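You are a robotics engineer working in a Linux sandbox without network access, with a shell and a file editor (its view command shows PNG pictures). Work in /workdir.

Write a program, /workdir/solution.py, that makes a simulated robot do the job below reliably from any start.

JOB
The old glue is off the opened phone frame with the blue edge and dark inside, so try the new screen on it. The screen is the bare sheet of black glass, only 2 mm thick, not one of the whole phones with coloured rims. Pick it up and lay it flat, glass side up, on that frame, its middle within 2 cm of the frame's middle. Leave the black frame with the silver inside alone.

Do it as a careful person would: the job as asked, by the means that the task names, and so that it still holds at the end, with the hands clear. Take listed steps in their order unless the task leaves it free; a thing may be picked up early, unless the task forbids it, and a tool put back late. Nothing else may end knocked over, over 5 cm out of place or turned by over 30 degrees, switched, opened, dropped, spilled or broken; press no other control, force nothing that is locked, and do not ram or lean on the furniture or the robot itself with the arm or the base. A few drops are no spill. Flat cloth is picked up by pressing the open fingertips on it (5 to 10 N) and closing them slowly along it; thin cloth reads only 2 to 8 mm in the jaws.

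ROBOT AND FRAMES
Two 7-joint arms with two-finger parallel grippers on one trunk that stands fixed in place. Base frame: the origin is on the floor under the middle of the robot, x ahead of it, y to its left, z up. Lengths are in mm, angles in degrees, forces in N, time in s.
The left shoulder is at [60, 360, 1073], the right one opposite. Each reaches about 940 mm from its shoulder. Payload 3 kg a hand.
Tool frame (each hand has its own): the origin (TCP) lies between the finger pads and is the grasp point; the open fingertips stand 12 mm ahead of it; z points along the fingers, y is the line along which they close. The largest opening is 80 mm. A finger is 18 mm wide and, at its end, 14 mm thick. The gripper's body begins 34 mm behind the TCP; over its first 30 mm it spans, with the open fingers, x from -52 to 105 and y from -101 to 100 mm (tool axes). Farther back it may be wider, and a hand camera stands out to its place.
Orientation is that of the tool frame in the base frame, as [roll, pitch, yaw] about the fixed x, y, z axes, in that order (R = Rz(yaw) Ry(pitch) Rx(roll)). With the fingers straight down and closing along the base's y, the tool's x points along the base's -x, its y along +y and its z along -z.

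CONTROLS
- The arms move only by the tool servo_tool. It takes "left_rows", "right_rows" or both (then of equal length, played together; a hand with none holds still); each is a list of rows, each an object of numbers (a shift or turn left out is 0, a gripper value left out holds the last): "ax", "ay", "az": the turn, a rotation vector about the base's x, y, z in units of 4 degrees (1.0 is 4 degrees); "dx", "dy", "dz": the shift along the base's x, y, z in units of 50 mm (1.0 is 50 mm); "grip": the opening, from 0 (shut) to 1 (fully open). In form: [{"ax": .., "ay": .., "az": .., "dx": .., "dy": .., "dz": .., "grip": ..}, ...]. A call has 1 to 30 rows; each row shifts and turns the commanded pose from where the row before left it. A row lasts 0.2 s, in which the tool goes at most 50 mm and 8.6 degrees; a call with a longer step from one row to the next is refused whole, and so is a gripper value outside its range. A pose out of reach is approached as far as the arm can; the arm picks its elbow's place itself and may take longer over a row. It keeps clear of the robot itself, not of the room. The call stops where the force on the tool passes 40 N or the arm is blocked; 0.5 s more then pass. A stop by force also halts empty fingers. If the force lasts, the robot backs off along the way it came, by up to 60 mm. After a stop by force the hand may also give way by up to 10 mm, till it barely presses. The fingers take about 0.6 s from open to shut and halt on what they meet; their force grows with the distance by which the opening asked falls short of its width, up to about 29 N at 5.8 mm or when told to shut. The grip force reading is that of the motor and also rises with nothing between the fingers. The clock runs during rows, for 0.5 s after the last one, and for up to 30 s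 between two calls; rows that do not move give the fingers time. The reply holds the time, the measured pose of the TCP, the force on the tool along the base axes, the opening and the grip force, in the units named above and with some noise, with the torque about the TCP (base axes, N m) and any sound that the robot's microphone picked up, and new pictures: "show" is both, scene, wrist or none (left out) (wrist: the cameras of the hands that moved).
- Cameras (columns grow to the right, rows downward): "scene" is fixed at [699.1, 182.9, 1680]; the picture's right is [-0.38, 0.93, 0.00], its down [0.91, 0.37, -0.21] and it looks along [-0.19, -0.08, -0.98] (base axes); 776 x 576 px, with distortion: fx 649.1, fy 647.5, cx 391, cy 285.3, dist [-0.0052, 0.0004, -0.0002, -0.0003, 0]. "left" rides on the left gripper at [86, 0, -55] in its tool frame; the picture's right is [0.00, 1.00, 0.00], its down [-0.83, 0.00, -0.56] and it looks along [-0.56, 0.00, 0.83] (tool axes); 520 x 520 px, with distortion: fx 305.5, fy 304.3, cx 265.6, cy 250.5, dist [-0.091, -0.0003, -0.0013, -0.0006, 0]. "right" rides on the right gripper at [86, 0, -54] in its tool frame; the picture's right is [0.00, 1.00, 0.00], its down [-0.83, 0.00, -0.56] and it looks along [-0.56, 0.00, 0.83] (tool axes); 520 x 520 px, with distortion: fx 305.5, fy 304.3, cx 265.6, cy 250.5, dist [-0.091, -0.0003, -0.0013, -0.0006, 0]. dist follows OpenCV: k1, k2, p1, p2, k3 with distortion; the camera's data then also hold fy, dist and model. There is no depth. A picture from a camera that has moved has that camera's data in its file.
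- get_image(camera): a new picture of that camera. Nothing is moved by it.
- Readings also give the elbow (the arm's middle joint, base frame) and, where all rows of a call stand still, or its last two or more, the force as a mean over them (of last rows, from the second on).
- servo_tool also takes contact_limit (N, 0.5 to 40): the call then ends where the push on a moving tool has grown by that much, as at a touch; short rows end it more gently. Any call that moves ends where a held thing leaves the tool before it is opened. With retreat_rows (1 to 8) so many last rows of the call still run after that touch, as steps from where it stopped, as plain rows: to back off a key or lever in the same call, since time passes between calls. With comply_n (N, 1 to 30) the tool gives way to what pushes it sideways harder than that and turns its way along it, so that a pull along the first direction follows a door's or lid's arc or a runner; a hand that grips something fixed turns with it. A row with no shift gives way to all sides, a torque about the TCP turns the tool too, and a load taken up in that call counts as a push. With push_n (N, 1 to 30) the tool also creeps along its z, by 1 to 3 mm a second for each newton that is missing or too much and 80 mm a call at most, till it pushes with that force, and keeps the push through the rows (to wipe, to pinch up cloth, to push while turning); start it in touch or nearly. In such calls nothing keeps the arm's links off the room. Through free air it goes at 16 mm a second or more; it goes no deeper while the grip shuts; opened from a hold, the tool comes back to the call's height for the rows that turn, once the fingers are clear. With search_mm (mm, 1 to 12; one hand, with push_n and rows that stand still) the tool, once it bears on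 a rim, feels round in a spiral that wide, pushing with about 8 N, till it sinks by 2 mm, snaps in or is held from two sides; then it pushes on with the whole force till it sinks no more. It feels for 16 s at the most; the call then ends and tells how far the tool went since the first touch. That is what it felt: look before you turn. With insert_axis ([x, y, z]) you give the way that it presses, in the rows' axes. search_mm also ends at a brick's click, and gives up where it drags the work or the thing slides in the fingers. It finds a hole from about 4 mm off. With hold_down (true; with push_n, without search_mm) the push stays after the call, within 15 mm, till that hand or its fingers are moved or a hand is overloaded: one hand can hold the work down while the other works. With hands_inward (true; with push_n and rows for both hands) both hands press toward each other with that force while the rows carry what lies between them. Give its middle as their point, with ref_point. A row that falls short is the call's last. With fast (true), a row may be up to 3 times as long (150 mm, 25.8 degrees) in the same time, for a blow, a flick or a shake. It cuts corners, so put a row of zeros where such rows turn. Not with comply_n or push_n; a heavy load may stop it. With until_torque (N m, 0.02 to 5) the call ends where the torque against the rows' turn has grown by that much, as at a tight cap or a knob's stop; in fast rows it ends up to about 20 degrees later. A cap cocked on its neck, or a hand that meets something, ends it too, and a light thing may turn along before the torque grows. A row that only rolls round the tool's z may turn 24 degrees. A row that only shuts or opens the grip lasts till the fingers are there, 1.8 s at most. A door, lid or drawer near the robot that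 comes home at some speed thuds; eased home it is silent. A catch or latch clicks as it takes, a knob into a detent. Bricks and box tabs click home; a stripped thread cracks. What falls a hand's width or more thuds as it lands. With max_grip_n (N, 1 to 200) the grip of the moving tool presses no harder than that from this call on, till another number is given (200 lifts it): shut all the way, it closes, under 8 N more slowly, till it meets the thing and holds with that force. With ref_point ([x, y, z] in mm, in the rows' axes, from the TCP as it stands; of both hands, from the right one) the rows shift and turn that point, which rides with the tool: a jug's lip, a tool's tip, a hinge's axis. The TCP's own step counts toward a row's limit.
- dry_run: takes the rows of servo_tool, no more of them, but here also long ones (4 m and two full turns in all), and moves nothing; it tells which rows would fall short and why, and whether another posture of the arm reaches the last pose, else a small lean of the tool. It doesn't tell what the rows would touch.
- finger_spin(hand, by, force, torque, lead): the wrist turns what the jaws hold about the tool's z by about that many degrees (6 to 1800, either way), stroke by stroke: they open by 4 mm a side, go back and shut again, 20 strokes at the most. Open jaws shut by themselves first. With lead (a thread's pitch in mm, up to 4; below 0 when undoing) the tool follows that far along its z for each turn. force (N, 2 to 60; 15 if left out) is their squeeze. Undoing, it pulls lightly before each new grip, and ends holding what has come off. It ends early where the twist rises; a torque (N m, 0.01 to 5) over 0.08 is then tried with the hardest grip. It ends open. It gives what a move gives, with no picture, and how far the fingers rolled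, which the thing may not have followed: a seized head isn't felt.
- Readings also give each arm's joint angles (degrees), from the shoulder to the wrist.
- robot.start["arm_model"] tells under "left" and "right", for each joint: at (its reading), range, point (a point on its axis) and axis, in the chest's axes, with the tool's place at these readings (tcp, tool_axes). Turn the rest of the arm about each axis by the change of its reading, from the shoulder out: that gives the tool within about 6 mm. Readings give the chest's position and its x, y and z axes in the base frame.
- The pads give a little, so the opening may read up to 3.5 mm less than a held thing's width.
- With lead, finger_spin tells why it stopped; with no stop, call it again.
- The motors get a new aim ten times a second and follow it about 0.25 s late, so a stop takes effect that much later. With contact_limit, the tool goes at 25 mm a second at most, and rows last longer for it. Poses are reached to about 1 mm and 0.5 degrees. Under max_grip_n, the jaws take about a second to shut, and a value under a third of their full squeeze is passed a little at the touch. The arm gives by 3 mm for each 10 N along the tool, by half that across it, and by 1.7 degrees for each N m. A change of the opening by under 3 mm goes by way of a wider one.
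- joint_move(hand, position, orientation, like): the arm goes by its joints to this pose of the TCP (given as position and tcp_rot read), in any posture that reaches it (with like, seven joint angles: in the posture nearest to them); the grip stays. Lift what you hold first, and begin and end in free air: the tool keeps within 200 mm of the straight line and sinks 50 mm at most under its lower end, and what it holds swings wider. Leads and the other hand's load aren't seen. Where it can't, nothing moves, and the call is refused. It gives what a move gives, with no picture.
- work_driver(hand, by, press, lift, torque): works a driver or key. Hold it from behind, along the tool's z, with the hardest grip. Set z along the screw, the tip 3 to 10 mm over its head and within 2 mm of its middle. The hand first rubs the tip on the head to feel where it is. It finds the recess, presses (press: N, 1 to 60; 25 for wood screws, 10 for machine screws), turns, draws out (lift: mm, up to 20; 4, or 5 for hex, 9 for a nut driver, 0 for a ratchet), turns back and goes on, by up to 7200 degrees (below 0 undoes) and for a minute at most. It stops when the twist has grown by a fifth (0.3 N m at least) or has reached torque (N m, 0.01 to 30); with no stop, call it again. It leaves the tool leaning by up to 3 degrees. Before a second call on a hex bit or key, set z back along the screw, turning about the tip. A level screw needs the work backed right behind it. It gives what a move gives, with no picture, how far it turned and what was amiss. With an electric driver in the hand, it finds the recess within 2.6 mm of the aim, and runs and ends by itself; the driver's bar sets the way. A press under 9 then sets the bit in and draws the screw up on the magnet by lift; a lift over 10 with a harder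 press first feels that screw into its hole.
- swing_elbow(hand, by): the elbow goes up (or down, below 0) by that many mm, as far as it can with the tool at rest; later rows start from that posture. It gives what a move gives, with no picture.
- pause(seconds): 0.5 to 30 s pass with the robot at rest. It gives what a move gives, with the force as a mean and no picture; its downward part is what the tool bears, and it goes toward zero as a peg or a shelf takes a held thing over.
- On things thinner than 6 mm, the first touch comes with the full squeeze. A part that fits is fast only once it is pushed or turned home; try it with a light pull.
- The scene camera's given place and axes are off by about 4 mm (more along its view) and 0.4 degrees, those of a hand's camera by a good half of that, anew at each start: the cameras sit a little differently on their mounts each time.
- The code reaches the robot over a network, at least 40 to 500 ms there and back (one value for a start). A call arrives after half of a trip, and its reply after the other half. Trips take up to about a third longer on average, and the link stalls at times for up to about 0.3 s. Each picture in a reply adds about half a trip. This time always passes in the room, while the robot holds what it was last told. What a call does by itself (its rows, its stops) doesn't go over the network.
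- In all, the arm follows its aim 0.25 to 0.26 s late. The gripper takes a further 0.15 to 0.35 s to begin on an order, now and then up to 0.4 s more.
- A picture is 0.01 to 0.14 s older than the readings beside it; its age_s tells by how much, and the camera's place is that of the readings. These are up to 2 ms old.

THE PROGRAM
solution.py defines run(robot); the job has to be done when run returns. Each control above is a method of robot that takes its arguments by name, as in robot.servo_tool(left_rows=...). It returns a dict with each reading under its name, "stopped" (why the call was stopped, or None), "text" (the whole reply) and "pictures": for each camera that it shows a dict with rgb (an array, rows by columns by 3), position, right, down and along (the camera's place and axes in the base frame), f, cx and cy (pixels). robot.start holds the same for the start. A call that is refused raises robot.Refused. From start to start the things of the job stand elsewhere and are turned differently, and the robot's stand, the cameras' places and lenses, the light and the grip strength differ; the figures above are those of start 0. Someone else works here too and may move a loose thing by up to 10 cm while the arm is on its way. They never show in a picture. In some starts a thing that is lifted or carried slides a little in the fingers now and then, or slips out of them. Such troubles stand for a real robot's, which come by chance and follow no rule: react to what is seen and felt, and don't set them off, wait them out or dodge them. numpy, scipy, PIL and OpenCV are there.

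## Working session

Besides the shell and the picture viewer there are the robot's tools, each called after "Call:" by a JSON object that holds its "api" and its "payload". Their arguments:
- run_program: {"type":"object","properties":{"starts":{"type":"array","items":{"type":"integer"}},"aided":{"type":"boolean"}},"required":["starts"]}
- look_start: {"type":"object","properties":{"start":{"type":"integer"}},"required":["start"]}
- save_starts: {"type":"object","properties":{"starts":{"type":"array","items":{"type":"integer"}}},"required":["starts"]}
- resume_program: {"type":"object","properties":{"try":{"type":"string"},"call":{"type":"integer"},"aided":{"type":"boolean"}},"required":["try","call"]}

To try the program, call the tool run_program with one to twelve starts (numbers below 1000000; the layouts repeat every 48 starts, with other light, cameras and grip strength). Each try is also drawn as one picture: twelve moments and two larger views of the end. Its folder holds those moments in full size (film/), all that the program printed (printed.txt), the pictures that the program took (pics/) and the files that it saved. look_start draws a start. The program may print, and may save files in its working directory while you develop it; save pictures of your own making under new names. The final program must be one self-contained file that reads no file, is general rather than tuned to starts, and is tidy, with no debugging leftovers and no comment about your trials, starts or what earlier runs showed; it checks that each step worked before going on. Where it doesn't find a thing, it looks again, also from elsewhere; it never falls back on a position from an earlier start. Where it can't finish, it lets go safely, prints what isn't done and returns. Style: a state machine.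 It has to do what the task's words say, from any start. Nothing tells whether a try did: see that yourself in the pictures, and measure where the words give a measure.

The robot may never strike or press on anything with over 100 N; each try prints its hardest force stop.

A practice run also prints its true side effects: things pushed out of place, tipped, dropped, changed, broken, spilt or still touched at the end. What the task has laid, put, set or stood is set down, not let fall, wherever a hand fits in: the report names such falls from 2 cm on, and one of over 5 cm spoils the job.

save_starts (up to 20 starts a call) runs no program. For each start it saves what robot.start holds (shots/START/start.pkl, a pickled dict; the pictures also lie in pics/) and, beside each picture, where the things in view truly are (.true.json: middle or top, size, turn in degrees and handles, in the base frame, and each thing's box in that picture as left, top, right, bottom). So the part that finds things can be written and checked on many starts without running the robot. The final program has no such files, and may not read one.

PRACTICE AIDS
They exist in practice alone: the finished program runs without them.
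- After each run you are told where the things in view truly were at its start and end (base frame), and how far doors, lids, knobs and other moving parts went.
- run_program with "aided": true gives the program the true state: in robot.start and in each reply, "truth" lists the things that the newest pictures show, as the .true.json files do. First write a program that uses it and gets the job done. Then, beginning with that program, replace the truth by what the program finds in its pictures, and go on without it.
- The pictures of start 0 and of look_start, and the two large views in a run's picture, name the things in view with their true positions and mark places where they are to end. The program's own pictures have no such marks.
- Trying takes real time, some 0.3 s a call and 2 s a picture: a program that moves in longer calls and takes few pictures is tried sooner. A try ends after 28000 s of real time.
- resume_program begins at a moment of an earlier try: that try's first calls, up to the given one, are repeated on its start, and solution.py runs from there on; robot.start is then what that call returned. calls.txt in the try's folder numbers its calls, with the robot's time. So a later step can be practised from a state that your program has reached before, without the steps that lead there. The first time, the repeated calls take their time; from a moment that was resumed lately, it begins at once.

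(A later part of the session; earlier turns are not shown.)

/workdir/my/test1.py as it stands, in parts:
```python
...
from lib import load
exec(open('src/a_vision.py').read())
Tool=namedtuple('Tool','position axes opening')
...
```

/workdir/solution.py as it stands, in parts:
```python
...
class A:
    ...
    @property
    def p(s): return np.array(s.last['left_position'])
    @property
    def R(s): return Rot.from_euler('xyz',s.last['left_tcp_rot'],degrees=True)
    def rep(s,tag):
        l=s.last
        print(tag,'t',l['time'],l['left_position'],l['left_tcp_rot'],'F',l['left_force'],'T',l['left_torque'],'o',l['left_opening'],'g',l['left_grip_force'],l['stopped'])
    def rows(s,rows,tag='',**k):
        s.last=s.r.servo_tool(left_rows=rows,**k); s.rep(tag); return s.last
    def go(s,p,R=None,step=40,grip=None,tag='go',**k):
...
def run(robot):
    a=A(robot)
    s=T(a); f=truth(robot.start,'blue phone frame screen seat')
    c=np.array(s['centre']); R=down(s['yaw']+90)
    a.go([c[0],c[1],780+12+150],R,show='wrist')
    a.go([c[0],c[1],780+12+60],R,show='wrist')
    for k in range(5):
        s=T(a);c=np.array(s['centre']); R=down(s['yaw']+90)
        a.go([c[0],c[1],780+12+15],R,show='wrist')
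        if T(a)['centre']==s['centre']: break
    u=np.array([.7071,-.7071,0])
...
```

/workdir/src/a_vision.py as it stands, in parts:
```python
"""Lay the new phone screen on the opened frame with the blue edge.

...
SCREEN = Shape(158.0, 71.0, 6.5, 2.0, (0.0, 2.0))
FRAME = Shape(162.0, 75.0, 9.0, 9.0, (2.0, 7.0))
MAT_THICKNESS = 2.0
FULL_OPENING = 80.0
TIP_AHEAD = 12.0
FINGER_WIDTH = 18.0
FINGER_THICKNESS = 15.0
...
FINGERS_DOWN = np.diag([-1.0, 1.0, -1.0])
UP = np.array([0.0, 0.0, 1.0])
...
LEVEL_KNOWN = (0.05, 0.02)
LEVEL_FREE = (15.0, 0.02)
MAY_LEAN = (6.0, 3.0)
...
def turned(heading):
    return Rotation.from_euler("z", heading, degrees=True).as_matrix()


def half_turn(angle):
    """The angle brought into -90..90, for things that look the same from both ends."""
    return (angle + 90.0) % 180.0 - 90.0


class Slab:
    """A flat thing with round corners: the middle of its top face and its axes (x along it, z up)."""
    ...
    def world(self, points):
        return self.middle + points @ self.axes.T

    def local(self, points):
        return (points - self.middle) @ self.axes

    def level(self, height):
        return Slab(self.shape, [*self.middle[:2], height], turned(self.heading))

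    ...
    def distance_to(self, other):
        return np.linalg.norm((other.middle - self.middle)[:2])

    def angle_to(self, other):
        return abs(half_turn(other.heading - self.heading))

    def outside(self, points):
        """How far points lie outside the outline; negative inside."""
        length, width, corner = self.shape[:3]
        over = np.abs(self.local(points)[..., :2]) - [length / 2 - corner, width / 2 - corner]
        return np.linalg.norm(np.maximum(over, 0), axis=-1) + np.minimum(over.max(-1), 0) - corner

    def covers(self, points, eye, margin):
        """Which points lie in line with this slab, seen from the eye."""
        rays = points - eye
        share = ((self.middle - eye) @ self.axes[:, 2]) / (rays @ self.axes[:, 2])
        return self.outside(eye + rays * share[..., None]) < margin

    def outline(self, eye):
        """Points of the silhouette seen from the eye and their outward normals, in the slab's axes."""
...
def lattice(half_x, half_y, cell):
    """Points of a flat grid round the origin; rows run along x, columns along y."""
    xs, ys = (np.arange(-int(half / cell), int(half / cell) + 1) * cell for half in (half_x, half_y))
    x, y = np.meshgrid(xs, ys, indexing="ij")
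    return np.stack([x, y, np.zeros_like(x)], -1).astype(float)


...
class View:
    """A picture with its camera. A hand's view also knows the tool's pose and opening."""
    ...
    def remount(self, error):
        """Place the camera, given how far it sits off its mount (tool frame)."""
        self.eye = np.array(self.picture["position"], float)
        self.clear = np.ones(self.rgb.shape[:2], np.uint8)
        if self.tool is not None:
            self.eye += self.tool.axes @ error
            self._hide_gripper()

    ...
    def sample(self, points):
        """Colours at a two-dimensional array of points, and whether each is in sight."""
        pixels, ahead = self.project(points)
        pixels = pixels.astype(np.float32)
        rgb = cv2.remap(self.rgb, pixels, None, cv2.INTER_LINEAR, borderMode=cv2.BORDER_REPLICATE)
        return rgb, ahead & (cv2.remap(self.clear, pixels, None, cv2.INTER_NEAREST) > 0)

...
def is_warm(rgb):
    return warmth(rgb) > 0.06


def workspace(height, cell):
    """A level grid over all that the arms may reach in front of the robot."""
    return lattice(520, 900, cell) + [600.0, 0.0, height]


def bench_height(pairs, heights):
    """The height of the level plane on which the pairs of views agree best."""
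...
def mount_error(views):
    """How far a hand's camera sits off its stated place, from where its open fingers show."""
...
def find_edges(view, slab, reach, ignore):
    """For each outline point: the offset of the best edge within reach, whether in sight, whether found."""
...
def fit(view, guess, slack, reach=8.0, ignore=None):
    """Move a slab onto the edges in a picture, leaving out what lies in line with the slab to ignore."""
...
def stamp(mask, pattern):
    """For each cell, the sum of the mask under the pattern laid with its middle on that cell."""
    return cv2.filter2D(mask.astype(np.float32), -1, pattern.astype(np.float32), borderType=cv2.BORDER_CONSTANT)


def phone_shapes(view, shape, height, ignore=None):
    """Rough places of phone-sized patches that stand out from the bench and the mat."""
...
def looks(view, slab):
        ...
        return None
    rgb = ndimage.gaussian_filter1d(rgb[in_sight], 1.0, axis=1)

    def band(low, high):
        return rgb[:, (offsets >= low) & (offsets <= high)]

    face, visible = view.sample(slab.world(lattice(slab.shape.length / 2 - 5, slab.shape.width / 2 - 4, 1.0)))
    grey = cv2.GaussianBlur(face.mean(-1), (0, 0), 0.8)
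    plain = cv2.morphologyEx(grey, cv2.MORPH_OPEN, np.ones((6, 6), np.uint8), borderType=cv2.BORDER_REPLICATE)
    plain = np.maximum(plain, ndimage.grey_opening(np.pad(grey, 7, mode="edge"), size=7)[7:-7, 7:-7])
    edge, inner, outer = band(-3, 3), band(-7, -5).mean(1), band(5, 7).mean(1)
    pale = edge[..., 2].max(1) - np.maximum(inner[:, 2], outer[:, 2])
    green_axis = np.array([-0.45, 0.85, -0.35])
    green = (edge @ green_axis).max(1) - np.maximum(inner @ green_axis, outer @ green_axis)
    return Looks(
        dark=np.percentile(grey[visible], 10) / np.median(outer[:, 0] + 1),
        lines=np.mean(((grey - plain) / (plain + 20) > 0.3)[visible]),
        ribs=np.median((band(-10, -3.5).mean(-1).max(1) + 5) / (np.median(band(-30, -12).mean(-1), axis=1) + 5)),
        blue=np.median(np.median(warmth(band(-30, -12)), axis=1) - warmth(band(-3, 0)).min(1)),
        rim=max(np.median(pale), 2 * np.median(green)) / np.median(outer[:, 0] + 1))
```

```bash
cd /workdir; python3 - <<'E'
s=open('src/a_vision.py').read()
s=s.replace('''    plain = cv2.morphologyEx(grey, cv2.MORPH_OPEN, np.ones((6, 6), np.uint8), borderType=cv2.BORDER_REPLICATE)
    plain = np.maximum(plain, ndimage.grey_opening(np.pad(grey, 7, mode="edge"), size=7)[7:-7, 7:-7])
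''','''    plain = ndimage.grey_opening(np.pad(grey, 7, mode="edge"), size=7)[7:-7, 7:-7]
''')
s=s.replace("rim=max(np.median(pale), 2 * np.median(green))","rim=np.percentile(np.maximum(pale, 2 * green), 65)")
s+='''

def find_frame(view, bench):
    """The opened frame with the blue edge: dark inside, with bright ribs along its sides."""
    frames = []
    for guess in phone_shapes(view, FRAME, bench + MAT_THICKNESS + FRAME.thickness):
        slab = fit(view, guess, LEVEL_FREE)
        seen = looks(view, slab)
        if seen and slab.support > 0.75 * slab.seen and seen.ribs > 1.5 and seen.lines > 0.035 and seen.blue > -0.06:
            frames.append(slab)
    return max(frames, key=lambda slab: slab.support, default=None)


def is_bare_glass(seen):
    return seen is not None and seen.dark < 0.42 and seen.lines < 0.025 and 0.85 < seen.ribs < 1.13


def find_screen(view, bench, frame=None):
    """The bare glass: plain, dark but for glare, with no rim, and too thin to be a whole phone."""
    screens = []
    for guess in phone_shapes(view, SCREEN, bench + SCREEN.thickness, frame):
        if frame is not None and frame.outside(guess.world(guess.outline(view.eye)[0])).min() < 0:
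            slab = fit(view, guess.level(frame.middle[2]), LEVEL_KNOWN, ignore=frame)
            slab = fit(view, slab, LEVEL_KNOWN if frame.outside(slab.middle) < -3 else MAY_LEAN, 4.0, frame)
            right = slab.support > max(0.08, 0.6 * slab.seen) and is_bare_glass(looks(view, slab))
        else:
            slab = fit(view, guess, LEVEL_FREE, ignore=frame)
            seen = looks(view, slab)
            thin = slab.middle[2] - bench < 4 + 0.02 * (view.eye[2] - bench)
            right = thin and slab.support > 0.65 * slab.seen and is_bare_glass(seen) and seen.rim < 0.1
        if right:
            screens.append(slab)
    return max(screens, key=lambda slab: slab.support, default=None)


def still_there(view, slab, ignore):
    """Whether the slab's edges show where they were, as far as they are in sight."""
    _, in_sight, found = find_edges(view, slab, 3.5, ignore)
    return in_sight.mean() < 0.15 or found.sum() > 0.68 * in_sight.sum()


def is_seated(view, frame):
    """Whether plain glass covers the whole inside of the frame and sticks out nowhere."""
    frame = fit(view, frame, LEVEL_KNOWN, 3.0)
    inside = Slab(SCREEN, frame.middle + UP, frame.axes)
    return frame.seen > 0.8 and frame.support > 0.8 * frame.seen and is_bare_glass(looks(view, inside))


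# ---------------------------------------------------------------- room for the fingers

def without_specks(mask, least):
    labels, _ = ndimage.label(mask)
    return mask & (np.bincount(labels.ravel())[labels] >= least)


def hull(mask):
    filled = np.zeros(mask.shape, np.uint8)
    if mask.any():
        cv2.fillConvexPoly(filled, cv2.convexHull(cv2.findNonZero(mask.astype(np.uint8))), 1)
    return filled > 0


class Surroundings:
    """A map of what lies round the screen, in the screen's axes, one cell for each square mm."""

    def __init__(self, view, screen, bench):
        self.screen = screen.level(bench)
        self.cells = lattice(200, 220, 1.0)
        points = self.screen.world(self.cells)
        rgb, in_sight = view.sample(points)
        own = screen.covers(points, view.eye, 2.0)
        warm = is_warm(rgb) & in_sight
        yellowness = (rgb[..., 1] - rgb[..., 2]) / np.maximum(rgb[..., 0] - rgb[..., 2], 5.0)
        self.bench = hull(without_specks(ndimage.binary_opening(warm & (yellowness > 0.25), iterations=4), 2000))
        red = ndimage.binary_opening(warm & (yellowness < 0.1) & self.bench, iterations=2)
        self.mat = hull(without_specks(red, 250))
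        self.things = without_specks(self.bench & in_sight & ~warm & ~own, 20)
        self.unseen = ~in_sight & ~own

    def _fingers_blocked(self, margin):
        """For each shift of the screen, the area under the open fingertips that isn't bare bench."""
        patch = np.abs(lattice(20, 70, 1.0))
        tips = ((patch[..., 0] <= FINGER_WIDTH / 2 + margin) & (patch[..., 1] >= SCREEN.width / 2)
                & (patch[..., 1] <= FULL_OPENING / 2 + FINGER_THICKNESS + margin))
        return stamp(self.mat | self.things | ~self.bench, tips) + 0.1 * stamp(self.unseen, tips)

    @property
    def _here(self):
        return tuple(size // 2 for size in self.cells.shape[:2])

    def has_room(self):
        return self._fingers_blocked(2.0)[self._here] < 6

    def shift_to_room(self):
        """The shortest slide that gives the fingers room, bumps nothing and stays well on the bench."""
        footprint = Slab(SCREEN, np.zeros(3), np.eye(3)).outside(lattice(90, 50, 1.0)) < 1.5
        on_mat, on_things = stamp(self.mat, footprint), stamp(self.things, footprint)
        from_edge = ndimage.distance_transform_edt(self.bench)
        on_the_way = 3 * on_things + np.maximum(on_mat - on_mat[self._here], 0)
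        distance = np.linalg.norm(self.cells, axis=-1)
        cost = (distance + self._fingers_blocked(7.0) + 0.2 * on_mat + 0.01 * stamp(self.unseen, footprint)
                + 30 * np.maximum(min(55.0, from_edge[self._here]) - from_edge, 0))
        steps = (np.round(self.cells[..., :2] * share).astype(int) + self._here for share in np.linspace(0.05, 1, 20))
        cost += np.max([on_the_way[at[..., 0], at[..., 1]] for at in steps], axis=0)
        cost[distance > 140] = np.inf
        return self.screen.axes @ self.cells[np.unravel_index(np.argmin(cost), cost.shape)]
'''
open('src/a_vision.py','w').write(s)
E
cat > src/b_job.py <<'E'


# ---------------------------------------------------------------- the arms

LOOK_HEIGHT = 140.0      # of the fingertips over the bench, for an overview
CLOSE_HEIGHT = 25.0      # of the fingertips over the screen, for the last look
CARRY_CLEARANCE = 7.0    # of the carried screen over the frame
GRIP_FORCE = 20.0
TOUCH_FORCE = 3.0
SLIDE_FORCE = 4.0
HEADING_RANGE = {"left": (-170.0, 95.0), "right": (-70.0, 190.0)}

Tool = namedtuple("Tool", "position axes opening")


class Trouble(Exception):
    """A move did not go as asked."""


def tool_of(reading, side):
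    axes = Rotation.from_euler("xyz", reading[side + "_tcp_rot"], degrees=True).as_matrix()
    return Tool(np.array(reading[side + "_position"], float), axes, reading[side + "_opening"])


def fingers_down(heading):
    return turned(heading) @ FINGERS_DOWN


class Hand:
    """One arm with its gripper and camera."""

    def __init__(self, robot, side):
        self.robot, self.side = robot, side
        self.tool = tool_of(robot.start, side)
        self.shoulder = np.add(robot.start["chest position"], robot.start["arm_model"][side]["point"][0])
        self.first_view = View(robot.start["pictures"][side], self.tool)
        self.finger_views = [self.first_view]
        self.camera_error = np.zeros(3)

    @property
    def heading(self):
        return np.degrees(np.arctan2(-self.tool.axes[1, 0], -self.tool.axes[0, 0]))

    @property
    def holds_screen(self):
        return SCREEN.width - 4.5 < self.tool.opening < SCREEN.width + 2

    def heading_along(self, slab):
        """The nearest heading along the slab that the wrist allows."""
        heading = self.heading + half_turn(slab.heading - self.heading)
        low, high = HEADING_RANGE[self.side]
        return heading + 180 * (heading < low) - 180 * (heading > high)

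    def play(self, rows, **options):
        """Run servo rows; tells whether they were stopped early."""
        reply = self.robot.servo_tool(**{self.side + "_rows": rows}, **options)
        self.tool = tool_of(reply, self.side)
        return reply["stopped"] is not None

    def stroke(self, position, axes=None, pace=35.0, **options):
        """Go straight toward a pose, about pace mm a row; tells whether it was stopped early."""
        shift = position - self.tool.position
        turn = np.zeros(3) if axes is None else Rotation.from_matrix(axes @ self.tool.axes.T).as_rotvec(degrees=True)
        count = int(max(np.linalg.norm(shift) / pace, np.linalg.norm(turn) / min(7.0, pace / 2))) + 1
        shares = [1.0] * count if count < 3 else [0.5] + [1.0] * (count - 1) + [0.5]
        whole = np.r_[shift / 50, turn / 4] / count
        rows = [dict(zip(("dx", "dy", "dz", "ax", "ay", "az"), (whole * share).tolist())) for share in shares]
        return any(self.play(rows[first:first + 30], **options) for first in range(0, len(rows), 30))

    def move(self, position, axes=None, pace=35.0, within=6.0):
        """Go through free air to a pose, correcting until it is reached."""
        for _ in range(3):
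            if self.stroke(position, axes, pace):
                raise Trouble("the arm was stopped on its way")
            if np.linalg.norm(position - self.tool.position) < within:
                return
        if np.linalg.norm(position - self.tool.position) > within + 2:
            raise Trouble("the arm cannot reach the place")

    def rise(self, height):
        if self.tool.position[2] < height - 5:
            self.stroke(self.tool.position + min(12.0, height - self.tool.position[2]) * UP, pace=6.0)
            self.stroke(np.r_[self.tool.position[:2], height])

    def touch_down(self, depth):
        """Sink slowly by up to depth; tells whether the hand met something."""
        return self.stroke(self.tool.position - depth * UP, pace=1.5, contact_limit=TOUCH_FORCE)

    def press(self, force):
        self.play([{}] * 4, push_n=force)

    def open_to(self, opening, **options):
        self.play([{"grip": opening / FULL_OPENING}, {}], max_grip_n=GRIP_FORCE, **options)

    def look(self):
        view = View(self.robot.get_image(camera=self.side)["pictures"][self.side], self.tool)
        view.remount(self.camera_error)
        return view

    def calibrate(self, view):
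        """Improve the camera's place with one more view of the open fingers."""
        if len(self.finger_views) < 4 and view.tool.opening > FULL_OPENING - 1:
            self.finger_views.append(view)
            self.camera_error = mount_error(self.finger_views)
            for earlier in self.finger_views:
                earlier.remount(self.camera_error)

    def park(self):
        """Wait high in front of the own shoulder, out of the way of the other hand and the scene camera."""
        spot = self.shoulder * [1, 0.7, 1] + [380, 0, -25]
        self.rise(spot[2] - 60)
        self.move(spot, fingers_down(0), within=30.0)


# ---------------------------------------------------------------- the job

class Job:
    """The state machine. Each state is a method that returns the next state, or None at the end."""

    MAX_STATES = 70
    MAX_TROUBLES = 6
    MAX_SEARCHES = 3
    MAX_NUDGES = 3

    def __init__(self, robot):
        self.robot = robot
        self.hands = [Hand(robot, side) for side in ("left", "right")]
        self.hand = self.hands[0]
        self.bench = None        # height of the bench top
        self.screen = None
        self.frame = None
        self.held = None         # the screen in the tool frame, while the fingers are shut on it
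        self.picked_at = None    # the tool's pose when they shut
        self.shift = None        # the slide that makes room
        self.searches = 0
        self.nudges = 0

    def run(self):
        state, troubles = self.survey, 0
        for _ in range(self.MAX_STATES):
            try:
                state = state()
            except (Trouble, self.robot.Refused) as trouble:
                troubles += 1
                if troubles >= self.MAX_TROUBLES:
                    return self.give_up(str(trouble))
                state = self.recover
            if state is None:
                return None
        return self.give_up("too many attempts failed")

    # ---- helpers

    def over(self, point, height):
        """The TCP's place for fingertips at this height over the point."""
        return point + (TIP_AHEAD + height) * UP

    def overview(self, point, heading, height=LOOK_HEIGHT):
        hand, axes = self.hand, fingers_down(heading)
        spot = self.over(np.r_[point[:2], self.bench], height) + 15 * axes[:, 0]
        hand.rise(spot[2] - 40)
        hand.move(spot, axes, within=25.0)
        view = hand.look()
        hand.calibrate(view)
        if len(hand.finger_views) == 3 and view is hand.finger_views[-1]:
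            pairs = itertools.combinations(hand.finger_views, 2)
            self.bench = bench_height(list(pairs), self.bench + np.arange(-18.0, 15.0))
        return view

    def note_things(self, view):
        self.frame = self.frame or find_frame(view, self.bench)
        self.screen = self.screen or find_screen(view, self.bench)
        return self.frame is not None and self.screen is not None

    def take_nearest_hand(self, *points):
        self.hand = min(self.hands, key=lambda hand: max(np.linalg.norm(p - hand.shoulder) for p in points))
        for hand in self.hands:
            if hand is not self.hand:
                hand.park()

    def screen_in_hand(self):
        tool = self.hand.tool
        return Slab(SCREEN, tool.position + tool.axes @ self.held.middle, tool.axes @ self.held.axes)

    def note_held(self, screen):
        tool = self.hand.tool
        axes = screen.axes if screen.axes[:, 1] @ tool.axes[:, 1] > 0 else screen.axes @ turned(180)
        self.held = Slab(SCREEN, (screen.middle - tool.position) @ tool.axes, tool.axes.T @ axes)

    def check_hold(self):
        """Look at the carried screen and note how it sits in the fingers."""
        if not self.hand.holds_screen:
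            raise Trouble("the screen slipped out of the fingers")
        view = self.hand.look()
        expected = self.screen_in_hand()
        seen = max((fit(view, expected, MAY_LEAN, reach) for reach in (2.0, 6.0, 14.0)), key=lambda s: s.support)
        if seen.support > 0.5 * seen.seen:
            self.note_held(seen)
        return view

    def pose_over_frame(self, clearance):
        """The tool's pose that holds the screen level and centred, this far over the frame."""
        held = self.held
        axes = turned(self.hand.heading_along(self.frame)) @ held.axes.T
        if axes[2, 2] < -np.cos(np.radians(1.2)):
            axes = fingers_down(np.degrees(np.arctan2(-axes[1, 0], -axes[0, 0])))
        return self.frame.middle + (clearance + SCREEN.thickness) * UP - axes @ held.middle, axes

    def drag(self, point, shift, turn=0.0):
        """Press the fingertips lightly on the glass at a point and slide it."""
        hand = self.hand
        heading = hand.heading_along(self.screen)
        hand.open_to(16.0)
        hand.move(self.over(point, 8), fingers_down(heading), pace=10.0, within=2.0)
        if hand.touch_down(20.0):
            hand.press(SLIDE_FORCE)
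            hand.stroke(hand.tool.position + shift, turned(turn) @ hand.tool.axes, pace=3.0, push_n=SLIDE_FORCE)
            middle = point + shift + turned(turn) @ (self.screen.middle - point)
            self.screen = Slab(SCREEN, middle, turned(turn) @ self.screen.axes)
        hand.rise(self.bench + TIP_AHEAD + 40)
        hand.open_to(FULL_OPENING)

    def close_look(self):
        """Come down to just over the screen; tells whether it still lies where it was seen."""
        hand, screen = self.hand, self.screen
        hand.move(self.over(screen.middle, CLOSE_HEIGHT), fingers_down(hand.heading_along(screen)))
        self.screen = fit(hand.look(), screen, (2.0, 1.0), 5.0, self.frame)
        return self.screen.support > 0.6 * self.screen.seen and self.screen.distance_to(screen) < 3.5

    def let_go(self):
        """Open the hand and lift it clear; a screen that it still holds is first put back where it lay."""
        hand = self.hand
        if self.held is not None:
            hand.play([{}] * 2)
            if hand.holds_screen:
                spot = np.r_[self.picked_at.position[:2], self.pose_over_frame(CARRY_CLEARANCE)[0][2]]
                hand.stroke(np.r_[hand.tool.position[:2], spot[2]], pace=5.0)
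                if hand.holds_screen and not hand.stroke(spot, self.picked_at.axes, pace=15.0) or hand.holds_screen:
                    hand.touch_down(hand.tool.position[2] - self.picked_at.position[2] + 2)
            self.screen, self.held = self.screen_in_hand(), None
            if not hand.holds_screen:
                hand.rise(self.bench + TIP_AHEAD + 40)
        elif hand.tool.opening < SCREEN.width - 5:
            hand.rise(self.bench + TIP_AHEAD + 40)
        hand.open_to(FULL_OPENING)
        hand.rise(self.bench + TIP_AHEAD + 40)

    # ---- states

    def survey(self):
        scene = View(self.robot.start["pictures"]["scene"])
        views = [scene] + [hand.first_view for hand in self.hands]
        lowest_hand = min(hand.tool.position[2] for hand in self.hands)
        self.bench = bench_height(list(itertools.combinations(views, 2)), lowest_hand - np.arange(30, 450, 5))
        return self.choose_hand if any(self.note_things(view) for view in views) else self.search

    def search(self):
        """Look again for what is missing: with the arms out of the way, then from above the bench."""
        self.searches += 1
        if self.searches > self.MAX_SEARCHES:
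            return self.give_up("the %s was not found" % ("screen" if self.screen is None else "frame"))
        for hand in self.hands:
            hand.park()
        scene = View(self.robot.get_image(camera="scene")["pictures"]["scene"])
        if self.note_things(scene):
            return self.choose_hand
        grid = workspace(self.bench, 20.0)
        rgb, in_sight = scene.sample(grid)
        on_bench = ndimage.uniform_filter((is_warm(rgb) & in_sight).astype(float), 7) > 0.3
        for spot in grid[::7, ::9][on_bench[::7, ::9]]:
            if 350 < min(np.linalg.norm((spot - hand.shoulder)[:2]) for hand in self.hands) < 740:
                self.take_nearest_hand(spot)
                if self.note_things(self.overview(spot, 0.0, 220.0)):
                    return self.choose_hand
        return self.search

    def choose_hand(self):
        self.take_nearest_hand(self.screen.middle, self.frame.middle)
        return self.inspect_frame

    def inspect_frame(self):
        view = self.overview(self.frame.middle, self.hand.heading_along(self.frame), 0.75 * LOOK_HEIGHT)
        frame = find_frame(view, self.bench)
        if frame is None and self.screen.distance_to(self.frame) < SCREEN.length:
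            frame = fit(view, self.frame, LEVEL_KNOWN, 12.0, self.screen)
            frame = frame if frame.support > max(0.15, 0.7 * frame.seen) else None
        if frame is None:
            self.frame = None
            return self.search
        in_the_middle = frame.distance_to(self.frame) < 30
        self.frame = frame
        return self.inspect_screen if in_the_middle else self.inspect_frame

    def inspect_screen(self):
        view = self.overview(self.screen.middle, self.hand.heading_along(self.screen))
        if is_seated(view, self.frame):
            return self.finish
        expected, self.screen = self.screen, find_screen(view, self.bench, self.frame)
        if self.screen is None:
            return self.search
        if self.screen.distance_to(expected) > 30 or self.screen.angle_to(expected) > 20:
            return self.inspect_screen
        if not still_there(view, self.frame, self.screen):
            return self.inspect_frame
        if self.frame.outside(self.screen.middle) < -3:
            off, askew = self.screen.distance_to(self.frame), self.screen.angle_to(self.frame)
            good = off < 4 and askew < 3 or self.nudges >= self.MAX_NUDGES and off < 15
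            return self.finish if good else self.nudge
        around = Surroundings(view, self.screen, self.bench)
        if around.has_room():
            return self.grasp
        self.shift = around.shift_to_room()
        return self.make_room if np.linalg.norm(self.shift) > 2 else self.grasp

    def make_room(self):
        """A fingertip on the mat or on another thing would stay above the glass, so slide the glass away."""
        if self.close_look():
            downhill = self.screen.axes[:, 2] * [1, 1, 0] / max(0.08, np.sin(np.radians(self.screen.tilt)))
            self.drag(self.screen.middle + 12 * downhill, self.shift)
        return self.inspect_screen

    def grasp(self):
        if not self.close_look():
            return self.inspect_screen
        hand, screen = self.hand, self.screen
        hand.move(self.over(screen.middle, 5), fingers_down(hand.heading_along(screen)), pace=10.0, within=1.0)
        if not hand.touch_down(screen.middle[2] - self.bench + 12):
            raise Trouble("the fingers did not meet the bench")
        self.screen = screen = fit(hand.look(), screen, (2.0, 1.0), 5.0, self.frame)
        along, across, _ = np.abs(screen.local(hand.tool.position))
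        if screen.support < 0.6 * screen.seen or along > 8 or across > (FULL_OPENING - SCREEN.width) / 2:
            return self.inspect_screen
        hand.press(2.0)
        hand.open_to(SCREEN.width - 12)
        if not hand.holds_screen:
            return self.recover
        self.picked_at = hand.tool
        self.note_held(screen)
        return self.carry

    def carry(self):
        """Carry the screen just high enough, checking on the way that it is held and the frame is there."""
        hand = self.hand
        hand.move(np.r_[hand.tool.position[:2], self.pose_over_frame(CARRY_CLEARANCE)[0][2]], pace=5.0)
        for share in (0.5, 1.0):
            if not still_there(self.check_hold(), self.frame, self.screen_in_hand()):
                self.let_go()
                return self.inspect_frame
            position, axes = self.pose_over_frame(CARRY_CLEARANCE)
            turn = Rotation.from_matrix(axes @ hand.tool.axes.T).as_rotvec() * [1, 1, share]
            position = hand.tool.position + (position - hand.tool.position) * [share, share, 1]
            hand.move(position, Rotation.from_rotvec(turn).as_matrix() @ hand.tool.axes, pace=15.0)
        return self.lay

    def lay(self):
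        hand = self.hand
        self.check_hold()
        hand.move(*self.pose_over_frame(4.0), pace=5.0, within=0.8)
        if not hand.touch_down(9.0):
            self.let_go()
            return self.inspect_frame
        self.screen, self.held = self.screen_in_hand(), None
        self.let_go()
        return self.inspect_screen

    def nudge(self):
        """The screen lies on the frame but off its middle: ease it into place."""
        screen, frame = self.screen, self.frame
        self.nudges += 1
        point = (screen.middle + np.r_[frame.middle[:2], screen.middle[2]]) / 2
        turn = half_turn(frame.heading - screen.heading)
        goal = frame.middle + turned(turn) @ (point - screen.middle)
        self.hand.move(self.over(point, CLOSE_HEIGHT), fingers_down(self.hand.heading_along(screen)))
        self.drag(point, (goal - point) * [1, 1, 0], turn)
        return self.inspect_screen

    def recover(self):
        self.let_go()
        return self.search if self.screen is None or self.frame is None else self.inspect_screen

    def finish(self):
        print("Done: the screen lies flat on the frame with the blue edge.")

    def give_up(self, reason):
        try:
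            self.let_go()
            self.hand.rise(self.bench + LOOK_HEIGHT)
        except self.robot.Refused as refusal:
            print("The hand could not be lifted clear:", refusal)
        print("Not done: the screen is not laid on the frame, because %s." % reason)


def run(robot):
    Job(robot).run()
E
cat > src/c_dev.py <<'E'


# ================= development harness (not part of the final program)
import traceback as _tb, pickle as _pk
_LOG=open('log.txt','w')
def _log(*a): print(*a,file=_LOG,flush=True)
def _s(s): return 'None' if s is None else '%s h%.1f t%.1f seen%.2f sup%.2f'%(np.round(s.middle,1).tolist(),half_turn(s.heading),s.tilt,s.seen,s.support)
def _truth(rep):
    t=rep.get('truth')
    if isinstance(t,dict): t=t.get('things')
    out=''
    for x in t or []:
        if x['name'] in ('new phone screen','blue phone frame','earth clip'): out+=' %s%s h%.0f t%s'%(x['name'][:1].upper(),[int(v) for v in x['centre']],half_turn(x['yaw']+90),x['tilt'])
    return out
class _Spy:
    def __init__(s,r): s._r=r; s.start=r.start; s.Refused=r.Refused; s.n=0
    def servo_tool(s,**k):
        l=s._r.servo_tool(**k); h='left' if 'left_rows' in k else 'right'; s.n+=1
        _log('    #%d'%s.n,h[0],len(k[h+'_rows']),[a for a in k if 'rows' not in a],'t',l['time'],l[h+'_position'],l[h+'_tcp_rot'],'F',l[h+'_force'],'o',l[h+'_opening'],'g',l[h+'_grip_force'],(l['stopped'] or '')[:90])
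        return l
    def get_image(s,**k):
        l=s._r.get_image(**k); _log('  PIC',k['camera'],_truth(l)); return l
def _wrap(name):
    f=getattr(Job,name)
    def g(self,*a):
        _log('STATE',name)
        try: r=f(self,*a)
        except Exception as e: _log('  EXC',repr(e)); raise
        _log('  = bench',self.bench,'S',_s(self.screen),'F',_s(self.frame),'cam',np.round(self.hand.camera_error,1).tolist(),'shift',None if self.shift is None else np.round(self.shift[:2]).tolist())
        return r
    setattr(Job,name,g)
for _n in 'survey search choose_hand inspect_frame inspect_screen make_room grasp carry lay nudge recover finish give_up'.split(): _wrap(_n)
_looks=looks
def looks(view,slab):
    r=_looks(view,slab)
    if r and slab.support>0.4*slab.seen: _log('    looks',_s(slab),np.round(r,2).tolist() and ' '.join('%s %.2f'%x for x in zip(r._fields,r)))
    return r
_nh=Job.note_held
def _note(self,s):
    _nh(self,s); _log('  held',np.round(self.held.middle,1).tolist(),np.round(Rotation.from_matrix(FINGERS_DOWN@self.held.axes).as_rotvec(degrees=True),1).tolist(),_s(s))
Job.note_held=_note
_st=still_there
def still_there(view,slab,ignore):
    o,i,f=find_edges(view,slab,3.5,ignore); r=_st(view,slab,ignore); _log('    still',r,i.sum(),f.sum()); return r
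_VIEWS=[]
_lk=Hand.look
def _look(self):
    v=_lk(self); _VIEWS.append(({k:v for k,v in v.picture.items()},tuple(v.tool))); return v
Hand.look=_look
def _pre(job): pass
def run(robot):
    _log('START',_truth(robot.start))
    job=Job(_Spy(robot))
    try:
        _pre(job); job.run()
    except Exception: _log(_tb.format_exc()); raise
    finally: _pk.dump((_VIEWS,job.hand.camera_error),open('views.pkl','wb'))
E
cat src/a_vision.py src/b_job.py src/c_dev.py > solution.py; python3 -c "import ast;ast.parse(open('solution.py').read())"
```

```text
(no output)
```

Call:
{"api": "run_program", "payload": {"starts": [3,4,9], "aided": true}}

```text
start 3: the program ran to its end; ended at 75 s after 55 calls; force stops 0; side effects: none; picture: runs/006_start3/film.png
truly, at the start (base frame, mm): new phone screen middle [638.0, 150.0, 781.0], turned -45.0 degrees; blue phone frame screen seat top [727.0, 48.0, 789.0], turned -78.0 degrees; glue remover speed button middle [768.0, -42.0, 807.0], slid to -0.0 (shut 0.0, open 2.0); electric glue remover middle [773.0, -36.0, 794.0], turned 48.0 degrees; glue remover power button middle [795.0, -12.0, 807.0], slid to -0.0 (shut 0.0, open 2.0); silver precision screwdriver middle [477.0, 352.0, 786.0], turned -103.0 degrees; blue phone frame middle [727.0, 48.0, 786.0], turned -78.0 degrees; screen glue tube middle [460.0, 412.0, 790.0], turned -93.0 degrees; silver screwdriver swivel top middle [492.0, 418.0, 789.0], turned to -0.0 degrees (shut 0.0, open 360.0); work mat middle [745.0, 49.0, 781.0], turned -45.0 degrees; grey precision screwdriver middle [482.0, 219.0, 787.0], turned 170.0 degrees; cleaning toothbrush middle [573.0, 315.0, 786.0], turned -11.0 degrees; black phone frame middle [903.0,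 -149.0, 784.0], turned -45.0 degrees; phone middle [343.0, 428.0, 784.0], turned -37.0 degrees; glue remover rod middle [842.0, 40.0, 794.0], turned to 0.0 degrees (shut 0.0, open 360.0); dirty cleaning rag middle [562.0, 411.0, 782.0], its own corners [[508.0, 481.0, 780.0], [545.0, 327.0, 780.0], [578.0, 334.0, 783.0], [539.0, 486.0, 781.0]], 71% lying open
truly, at the end (base frame, mm): new phone screen middle [731.0, 49.0, 791.0], turned -78.0 degrees; blue phone frame screen seat top [727.0, 48.0, 789.0], turned -78.0 degrees; blue phone frame middle [727.0, 48.0, 786.0], turned -78.0 degrees; work mat middle [745.0, 49.0, 781.0], turned -45.0 degrees; glue remover power button middle [795.0, -12.0, 807.0], slid to -0.0 (shut 0.0, open 2.0); glue remover speed button middle [768.0, -42.0, 807.0], slid to -0.0 (shut 0.0, open 2.0); electric glue remover middle [773.0, -36.0, 794.0], turned 48.0 degrees; glue remover rod middle [842.0, 40.0, 794.0], turned to 0.0 degrees (shut 0.0, open 360.0); tweezers spring leg middle [807.0, 176.0, 785.0], turned to -0.0 degrees (shut 0.0, open 3.0); steel tweezers middle [806.0, 180.0, 781.0], turned -74.0 degrees; red rubber band middle [917.0, 36.0, 781.0]; peeled screen film middle [901.0, -36.0, 780.0], its own corners [[816.0, -57.0, 780.0], [856.0, -109.0, 780.0], [992.0, -19.0, 780.0], [944.0, 34.0, 781.0]], 100% lying open; orange rubber band middle [755.0, 253.0, 781.0]; orange rubber band middle [728.0, 264.0, 782.0]; green rubber band middle [735.0, 278.0, 784.0]; grey screwdriver swivel top middle [540.0, 208.0, 789.0], turned to -0.0 degrees (shut 0.0, open 360.0)
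truly, parts that move: glue remover speed button slides from 0 (shut) to 2 (open) mm: -0 at the start, -0 to -0 on the way, -0 at the end; glue remover power button slides from 0 (shut) to 2 (open) mm: -0 at the start, -0 to -0 on the way, -0 at the end; silver screwdriver swivel top turns from 0 (shut) to 360 (open) degrees: -0 at the start, -0 to -0 on the way, -0 at the end; glue remover rod turns from 0 (shut) to 360 (open) degrees: 0 at the start, 0 to 0 on the way, 0 at the end; grey screwdriver swivel top turns from 0 (shut) to 360 (open) degrees: -0 at the start, -0 to -0 on the way, -0 at the end; screen heater dial turns from 0 (shut) to 180 (open) degrees: 0 at the start, 0 to 0 on the way, 0 at the end; tweezers spring leg turns from 0 (shut) to 3 (open) degrees: -0 at the start, -0 to -0 on the way, -0 at the end
Done: the screen lies flat on the frame with the blue edge.

start 4: the program ran to its end; ended at 113 s after 88 calls; force stops 0; side effects: none; picture: runs/006_start4/film.png
truly, at the start (base frame, mm): new phone screen middle [564.0, 151.0, 781.0], turned -45.0 degrees; blue phone frame screen seat top [692.0, 83.0, 789.0], turned -78.0 degrees; cleaning toothbrush middle [538.0, 350.0, 786.0], turned -11.0 degrees; vibration motor middle [567.0, 388.0, 782.0], turned -45.0 degrees; SIM card middle [588.0, 380.0, 781.0], turned -45.0 degrees; charging board middle [577.0, 413.0, 782.0], turned -45.0 degrees; silver precision screwdriver middle [441.0, 387.0, 786.0], turned -103.0 degrees; pink rubber band middle [557.0, 445.0, 785.0]; dirty cleaning rag middle [526.0, 446.0, 782.0], its own corners [[473.0, 517.0, 780.0], [510.0, 362.0, 780.0], [543.0, 369.0, 783.0], [504.0, 521.0, 781.0]], 71% lying open; flex tab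 middle [454.0, 412.0, 780.0], turned -45.0 degrees; pink rubber band middle [555.0, 450.0, 783.0]; phone back cover middle [583.0, 436.0, 781.0], turned -20.0 degrees; silver screwdriver swivel top middle [457.0, 454.0, 789.0], turned to -0.0 degrees (shut 0.0, open 360.0); grey screwdriver swivel top middle [505.0, 244.0, 789.0], turned to -0.0 degrees (shut 0.0, open 360.0); stretched orange rubber band middle [627.0, 404.0, 788.0]; grey precision screwdriver middle [446.0, 254.0, 787.0], turned 170.0 degrees
truly, at the end (base frame, mm): new phone screen middle [694.0, 85.0, 791.0], turned -78.0 degrees; blue phone frame screen seat top [692.0, 83.0, 789.0], turned -78.0 degrees; blue phone frame middle [692.0, 83.0, 786.0], turned -78.0 degrees; work mat middle [710.0, 84.0, 781.0], turned -45.0 degrees; glue remover power button middle [760.0, 23.0, 807.0], slid to -0.0 (shut 0.0, open 2.0); glue remover speed button middle [732.0, -7.0, 807.0], slid to -0.0 (shut 0.0, open 2.0); electric glue remover middle [738.0, -1.0, 794.0], turned 48.0 degrees; glue remover rod middle [807.0, 75.0, 794.0], turned to 0.0 degrees (shut 0.0, open 360.0); tweezers spring leg middle [772.0, 211.0, 785.0], turned to -0.0 degrees (shut 0.0, open 3.0); steel tweezers middle [771.0, 215.0, 781.0], turned -74.0 degrees; red rubber band middle [881.0, 71.0, 781.0]; peeled screen film middle [866.0, -1.0, 780.0], its own corners [[780.0, -22.0, 780.0], [821.0, -74.0, 780.0], [957.0, 16.0, 780.0], [908.0, 69.0, 781.0]], 100% lying open; orange rubber band middle [720.0, 288.0, 781.0]; orange rubber band middle [692.0, 299.0, 782.0]; green rubber band middle [700.0, 313.0, 784.0]; grey screwdriver swivel top middle [505.0, 244.0, 789.0], turned to -0.0 degrees (shut 0.0, open 360.0)
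truly, parts that move: silver screwdriver swivel top turns from 0 (shut) to 360 (open) degrees: -0 at the start, -0 to -0 on the way, -0 at the end; grey screwdriver swivel top turns from 0 (shut) to 360 (open) degrees: -0 at the start, -0 to -0 on the way, -0 at the end; glue remover power button slides from 0 (shut) to 2 (open) mm: -0 at the start, -0 to -0 on the way, -0 at the end; glue remover speed button slides from 0 (shut) to 2 (open) mm: -0 at the start, -0 to -0 on the way, -0 at the end; glue remover rod turns from 0 (shut) to 360 (open) degrees: 0 at the start, 0 to 0 on the way, 0 at the end; tweezers spring leg turns from 0 (shut) to 3 (open) degrees: -0 at the start, -0 to -0 on the way, -0 at the end
Done: the screen lies flat on the frame with the blue edge.

start 9: the program ran to its end; ended at 72 s after 50 calls; force stops 0; side effects: none; picture: runs/006_start9/film.png
truly, at the start (base frame, mm): new phone screen middle [633.0, 250.0, 781.0], turned -45.0 degrees; blue phone frame screen seat top [762.0, 154.0, 789.0], turned -78.0 degrees; grey precision screwdriver middle [517.0, 325.0, 787.0], turned 170.0 degrees; silver precision screwdriver middle [512.0, 458.0, 786.0], turned -103.0 degrees; grey screwdriver swivel top middle [575.0, 314.0, 789.0], turned to -0.0 degrees (shut 0.0, open 360.0); screen glue tube middle [495.0, 518.0, 790.0], turned -93.0 degrees; phone middle [378.0, 534.0, 784.0], turned -37.0 degrees; silver screwdriver swivel top middle [528.0, 524.0, 789.0], turned to -0.0 degrees (shut 0.0, open 360.0); cleaning toothbrush middle [608.0, 421.0, 786.0], turned -11.0 degrees; glue remover speed button middle [803.0, 63.0, 807.0], slid to -0.0 (shut 0.0, open 2.0); electric glue remover middle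 [809.0, 70.0, 794.0], turned 48.0 degrees; dirty cleaning rag middle [597.0, 517.0, 782.0], its own corners [[543.0, 587.0, 780.0], [580.0, 432.0, 780.0], [613.0, 439.0, 783.0], [575.0, 592.0, 781.0]], 71% lying open; screen heater dial middle [427.0, 617.0, 810.0], turned to 0.0 degrees (shut 0.0, open 180.0); glue remover power button middle [831.0, 94.0, 807.0], slid to -0.0 (shut 0.0, open 2.0); pink rubber band middle [628.0, 515.0, 785.0]; charging board middle [648.0, 484.0, 782.0], turned -45.0 degrees
truly, at the end (base frame, mm): new phone screen middle [766.0, 153.0, 791.0], turned -78.0 degrees; blue phone frame screen seat top [762.0, 154.0, 789.0], turned -78.0 degrees; blue phone frame middle [762.0, 154.0, 786.0], turned -78.0 degrees; work mat middle [780.0, 155.0, 781.0], turned -45.0 degrees; glue remover power button middle [831.0, 94.0, 807.0], slid to -0.0 (shut 0.0, open 2.0); glue remover speed button middle [803.0, 63.0, 807.0], slid to -0.0 (shut 0.0, open 2.0); electric glue remover middle [809.0, 70.0, 794.0], turned 48.0 degrees; glue remover rod middle [877.0, 146.0, 794.0], turned to 0.0 degrees (shut 0.0, open 360.0); tweezers spring leg middle [843.0, 282.0, 785.0], turned to -0.0 degrees (shut 0.0, open 3.0); steel tweezers middle [842.0, 286.0, 781.0], turned -74.0 degrees; red rubber band middle [952.0, 141.0, 781.0]; peeled screen film middle [936.0, 69.0, 780.0], its own corners [[851.0, 49.0, 780.0], [892.0, -3.0, 780.0], [1027.0, 87.0, 780.0], [979.0, 140.0, 781.0]], 100% lying open; orange rubber band middle [790.0, 359.0, 781.0]; orange rubber band middle [763.0, 370.0, 782.0]; green rubber band middle [770.0, 384.0, 784.0]; grey screwdriver swivel top middle [575.0, 314.0, 789.0], turned to -0.0 degrees (shut 0.0, open 360.0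)
truly, parts that move: grey screwdriver swivel top turns from 0 (shut) to 360 (open) degrees: -0 at the start, -0 to -0 on the way, -0 at the end; silver screwdriver swivel top turns from 0 (shut) to 360 (open) degrees: -0 at the start, -0 to -0 on the way, -0 at the end; glue remover speed button slides from 0 (shut) to 2 (open) mm: -0 at the start, -0 to -0 on the way, -0 at the end; screen heater dial turns from 0 (shut) to 180 (open) degrees: 0 at the start, 0 to 0 on the way, 0 at the end; glue remover power button slides from 0 (shut) to 2 (open) mm: -0 at the start, -0 to -0 on the way, -0 at the end; glue remover rod turns from 0 (shut) to 360 (open) degrees: 0 at the start, 0 to 0 on the way, 0 at the end; tweezers spring leg turns from 0 (shut) to 3 (open) degrees: -0 at the start, -0 to -0 on the way, -0 at the end
Done: the screen lies flat on the frame with the blue edge.
```

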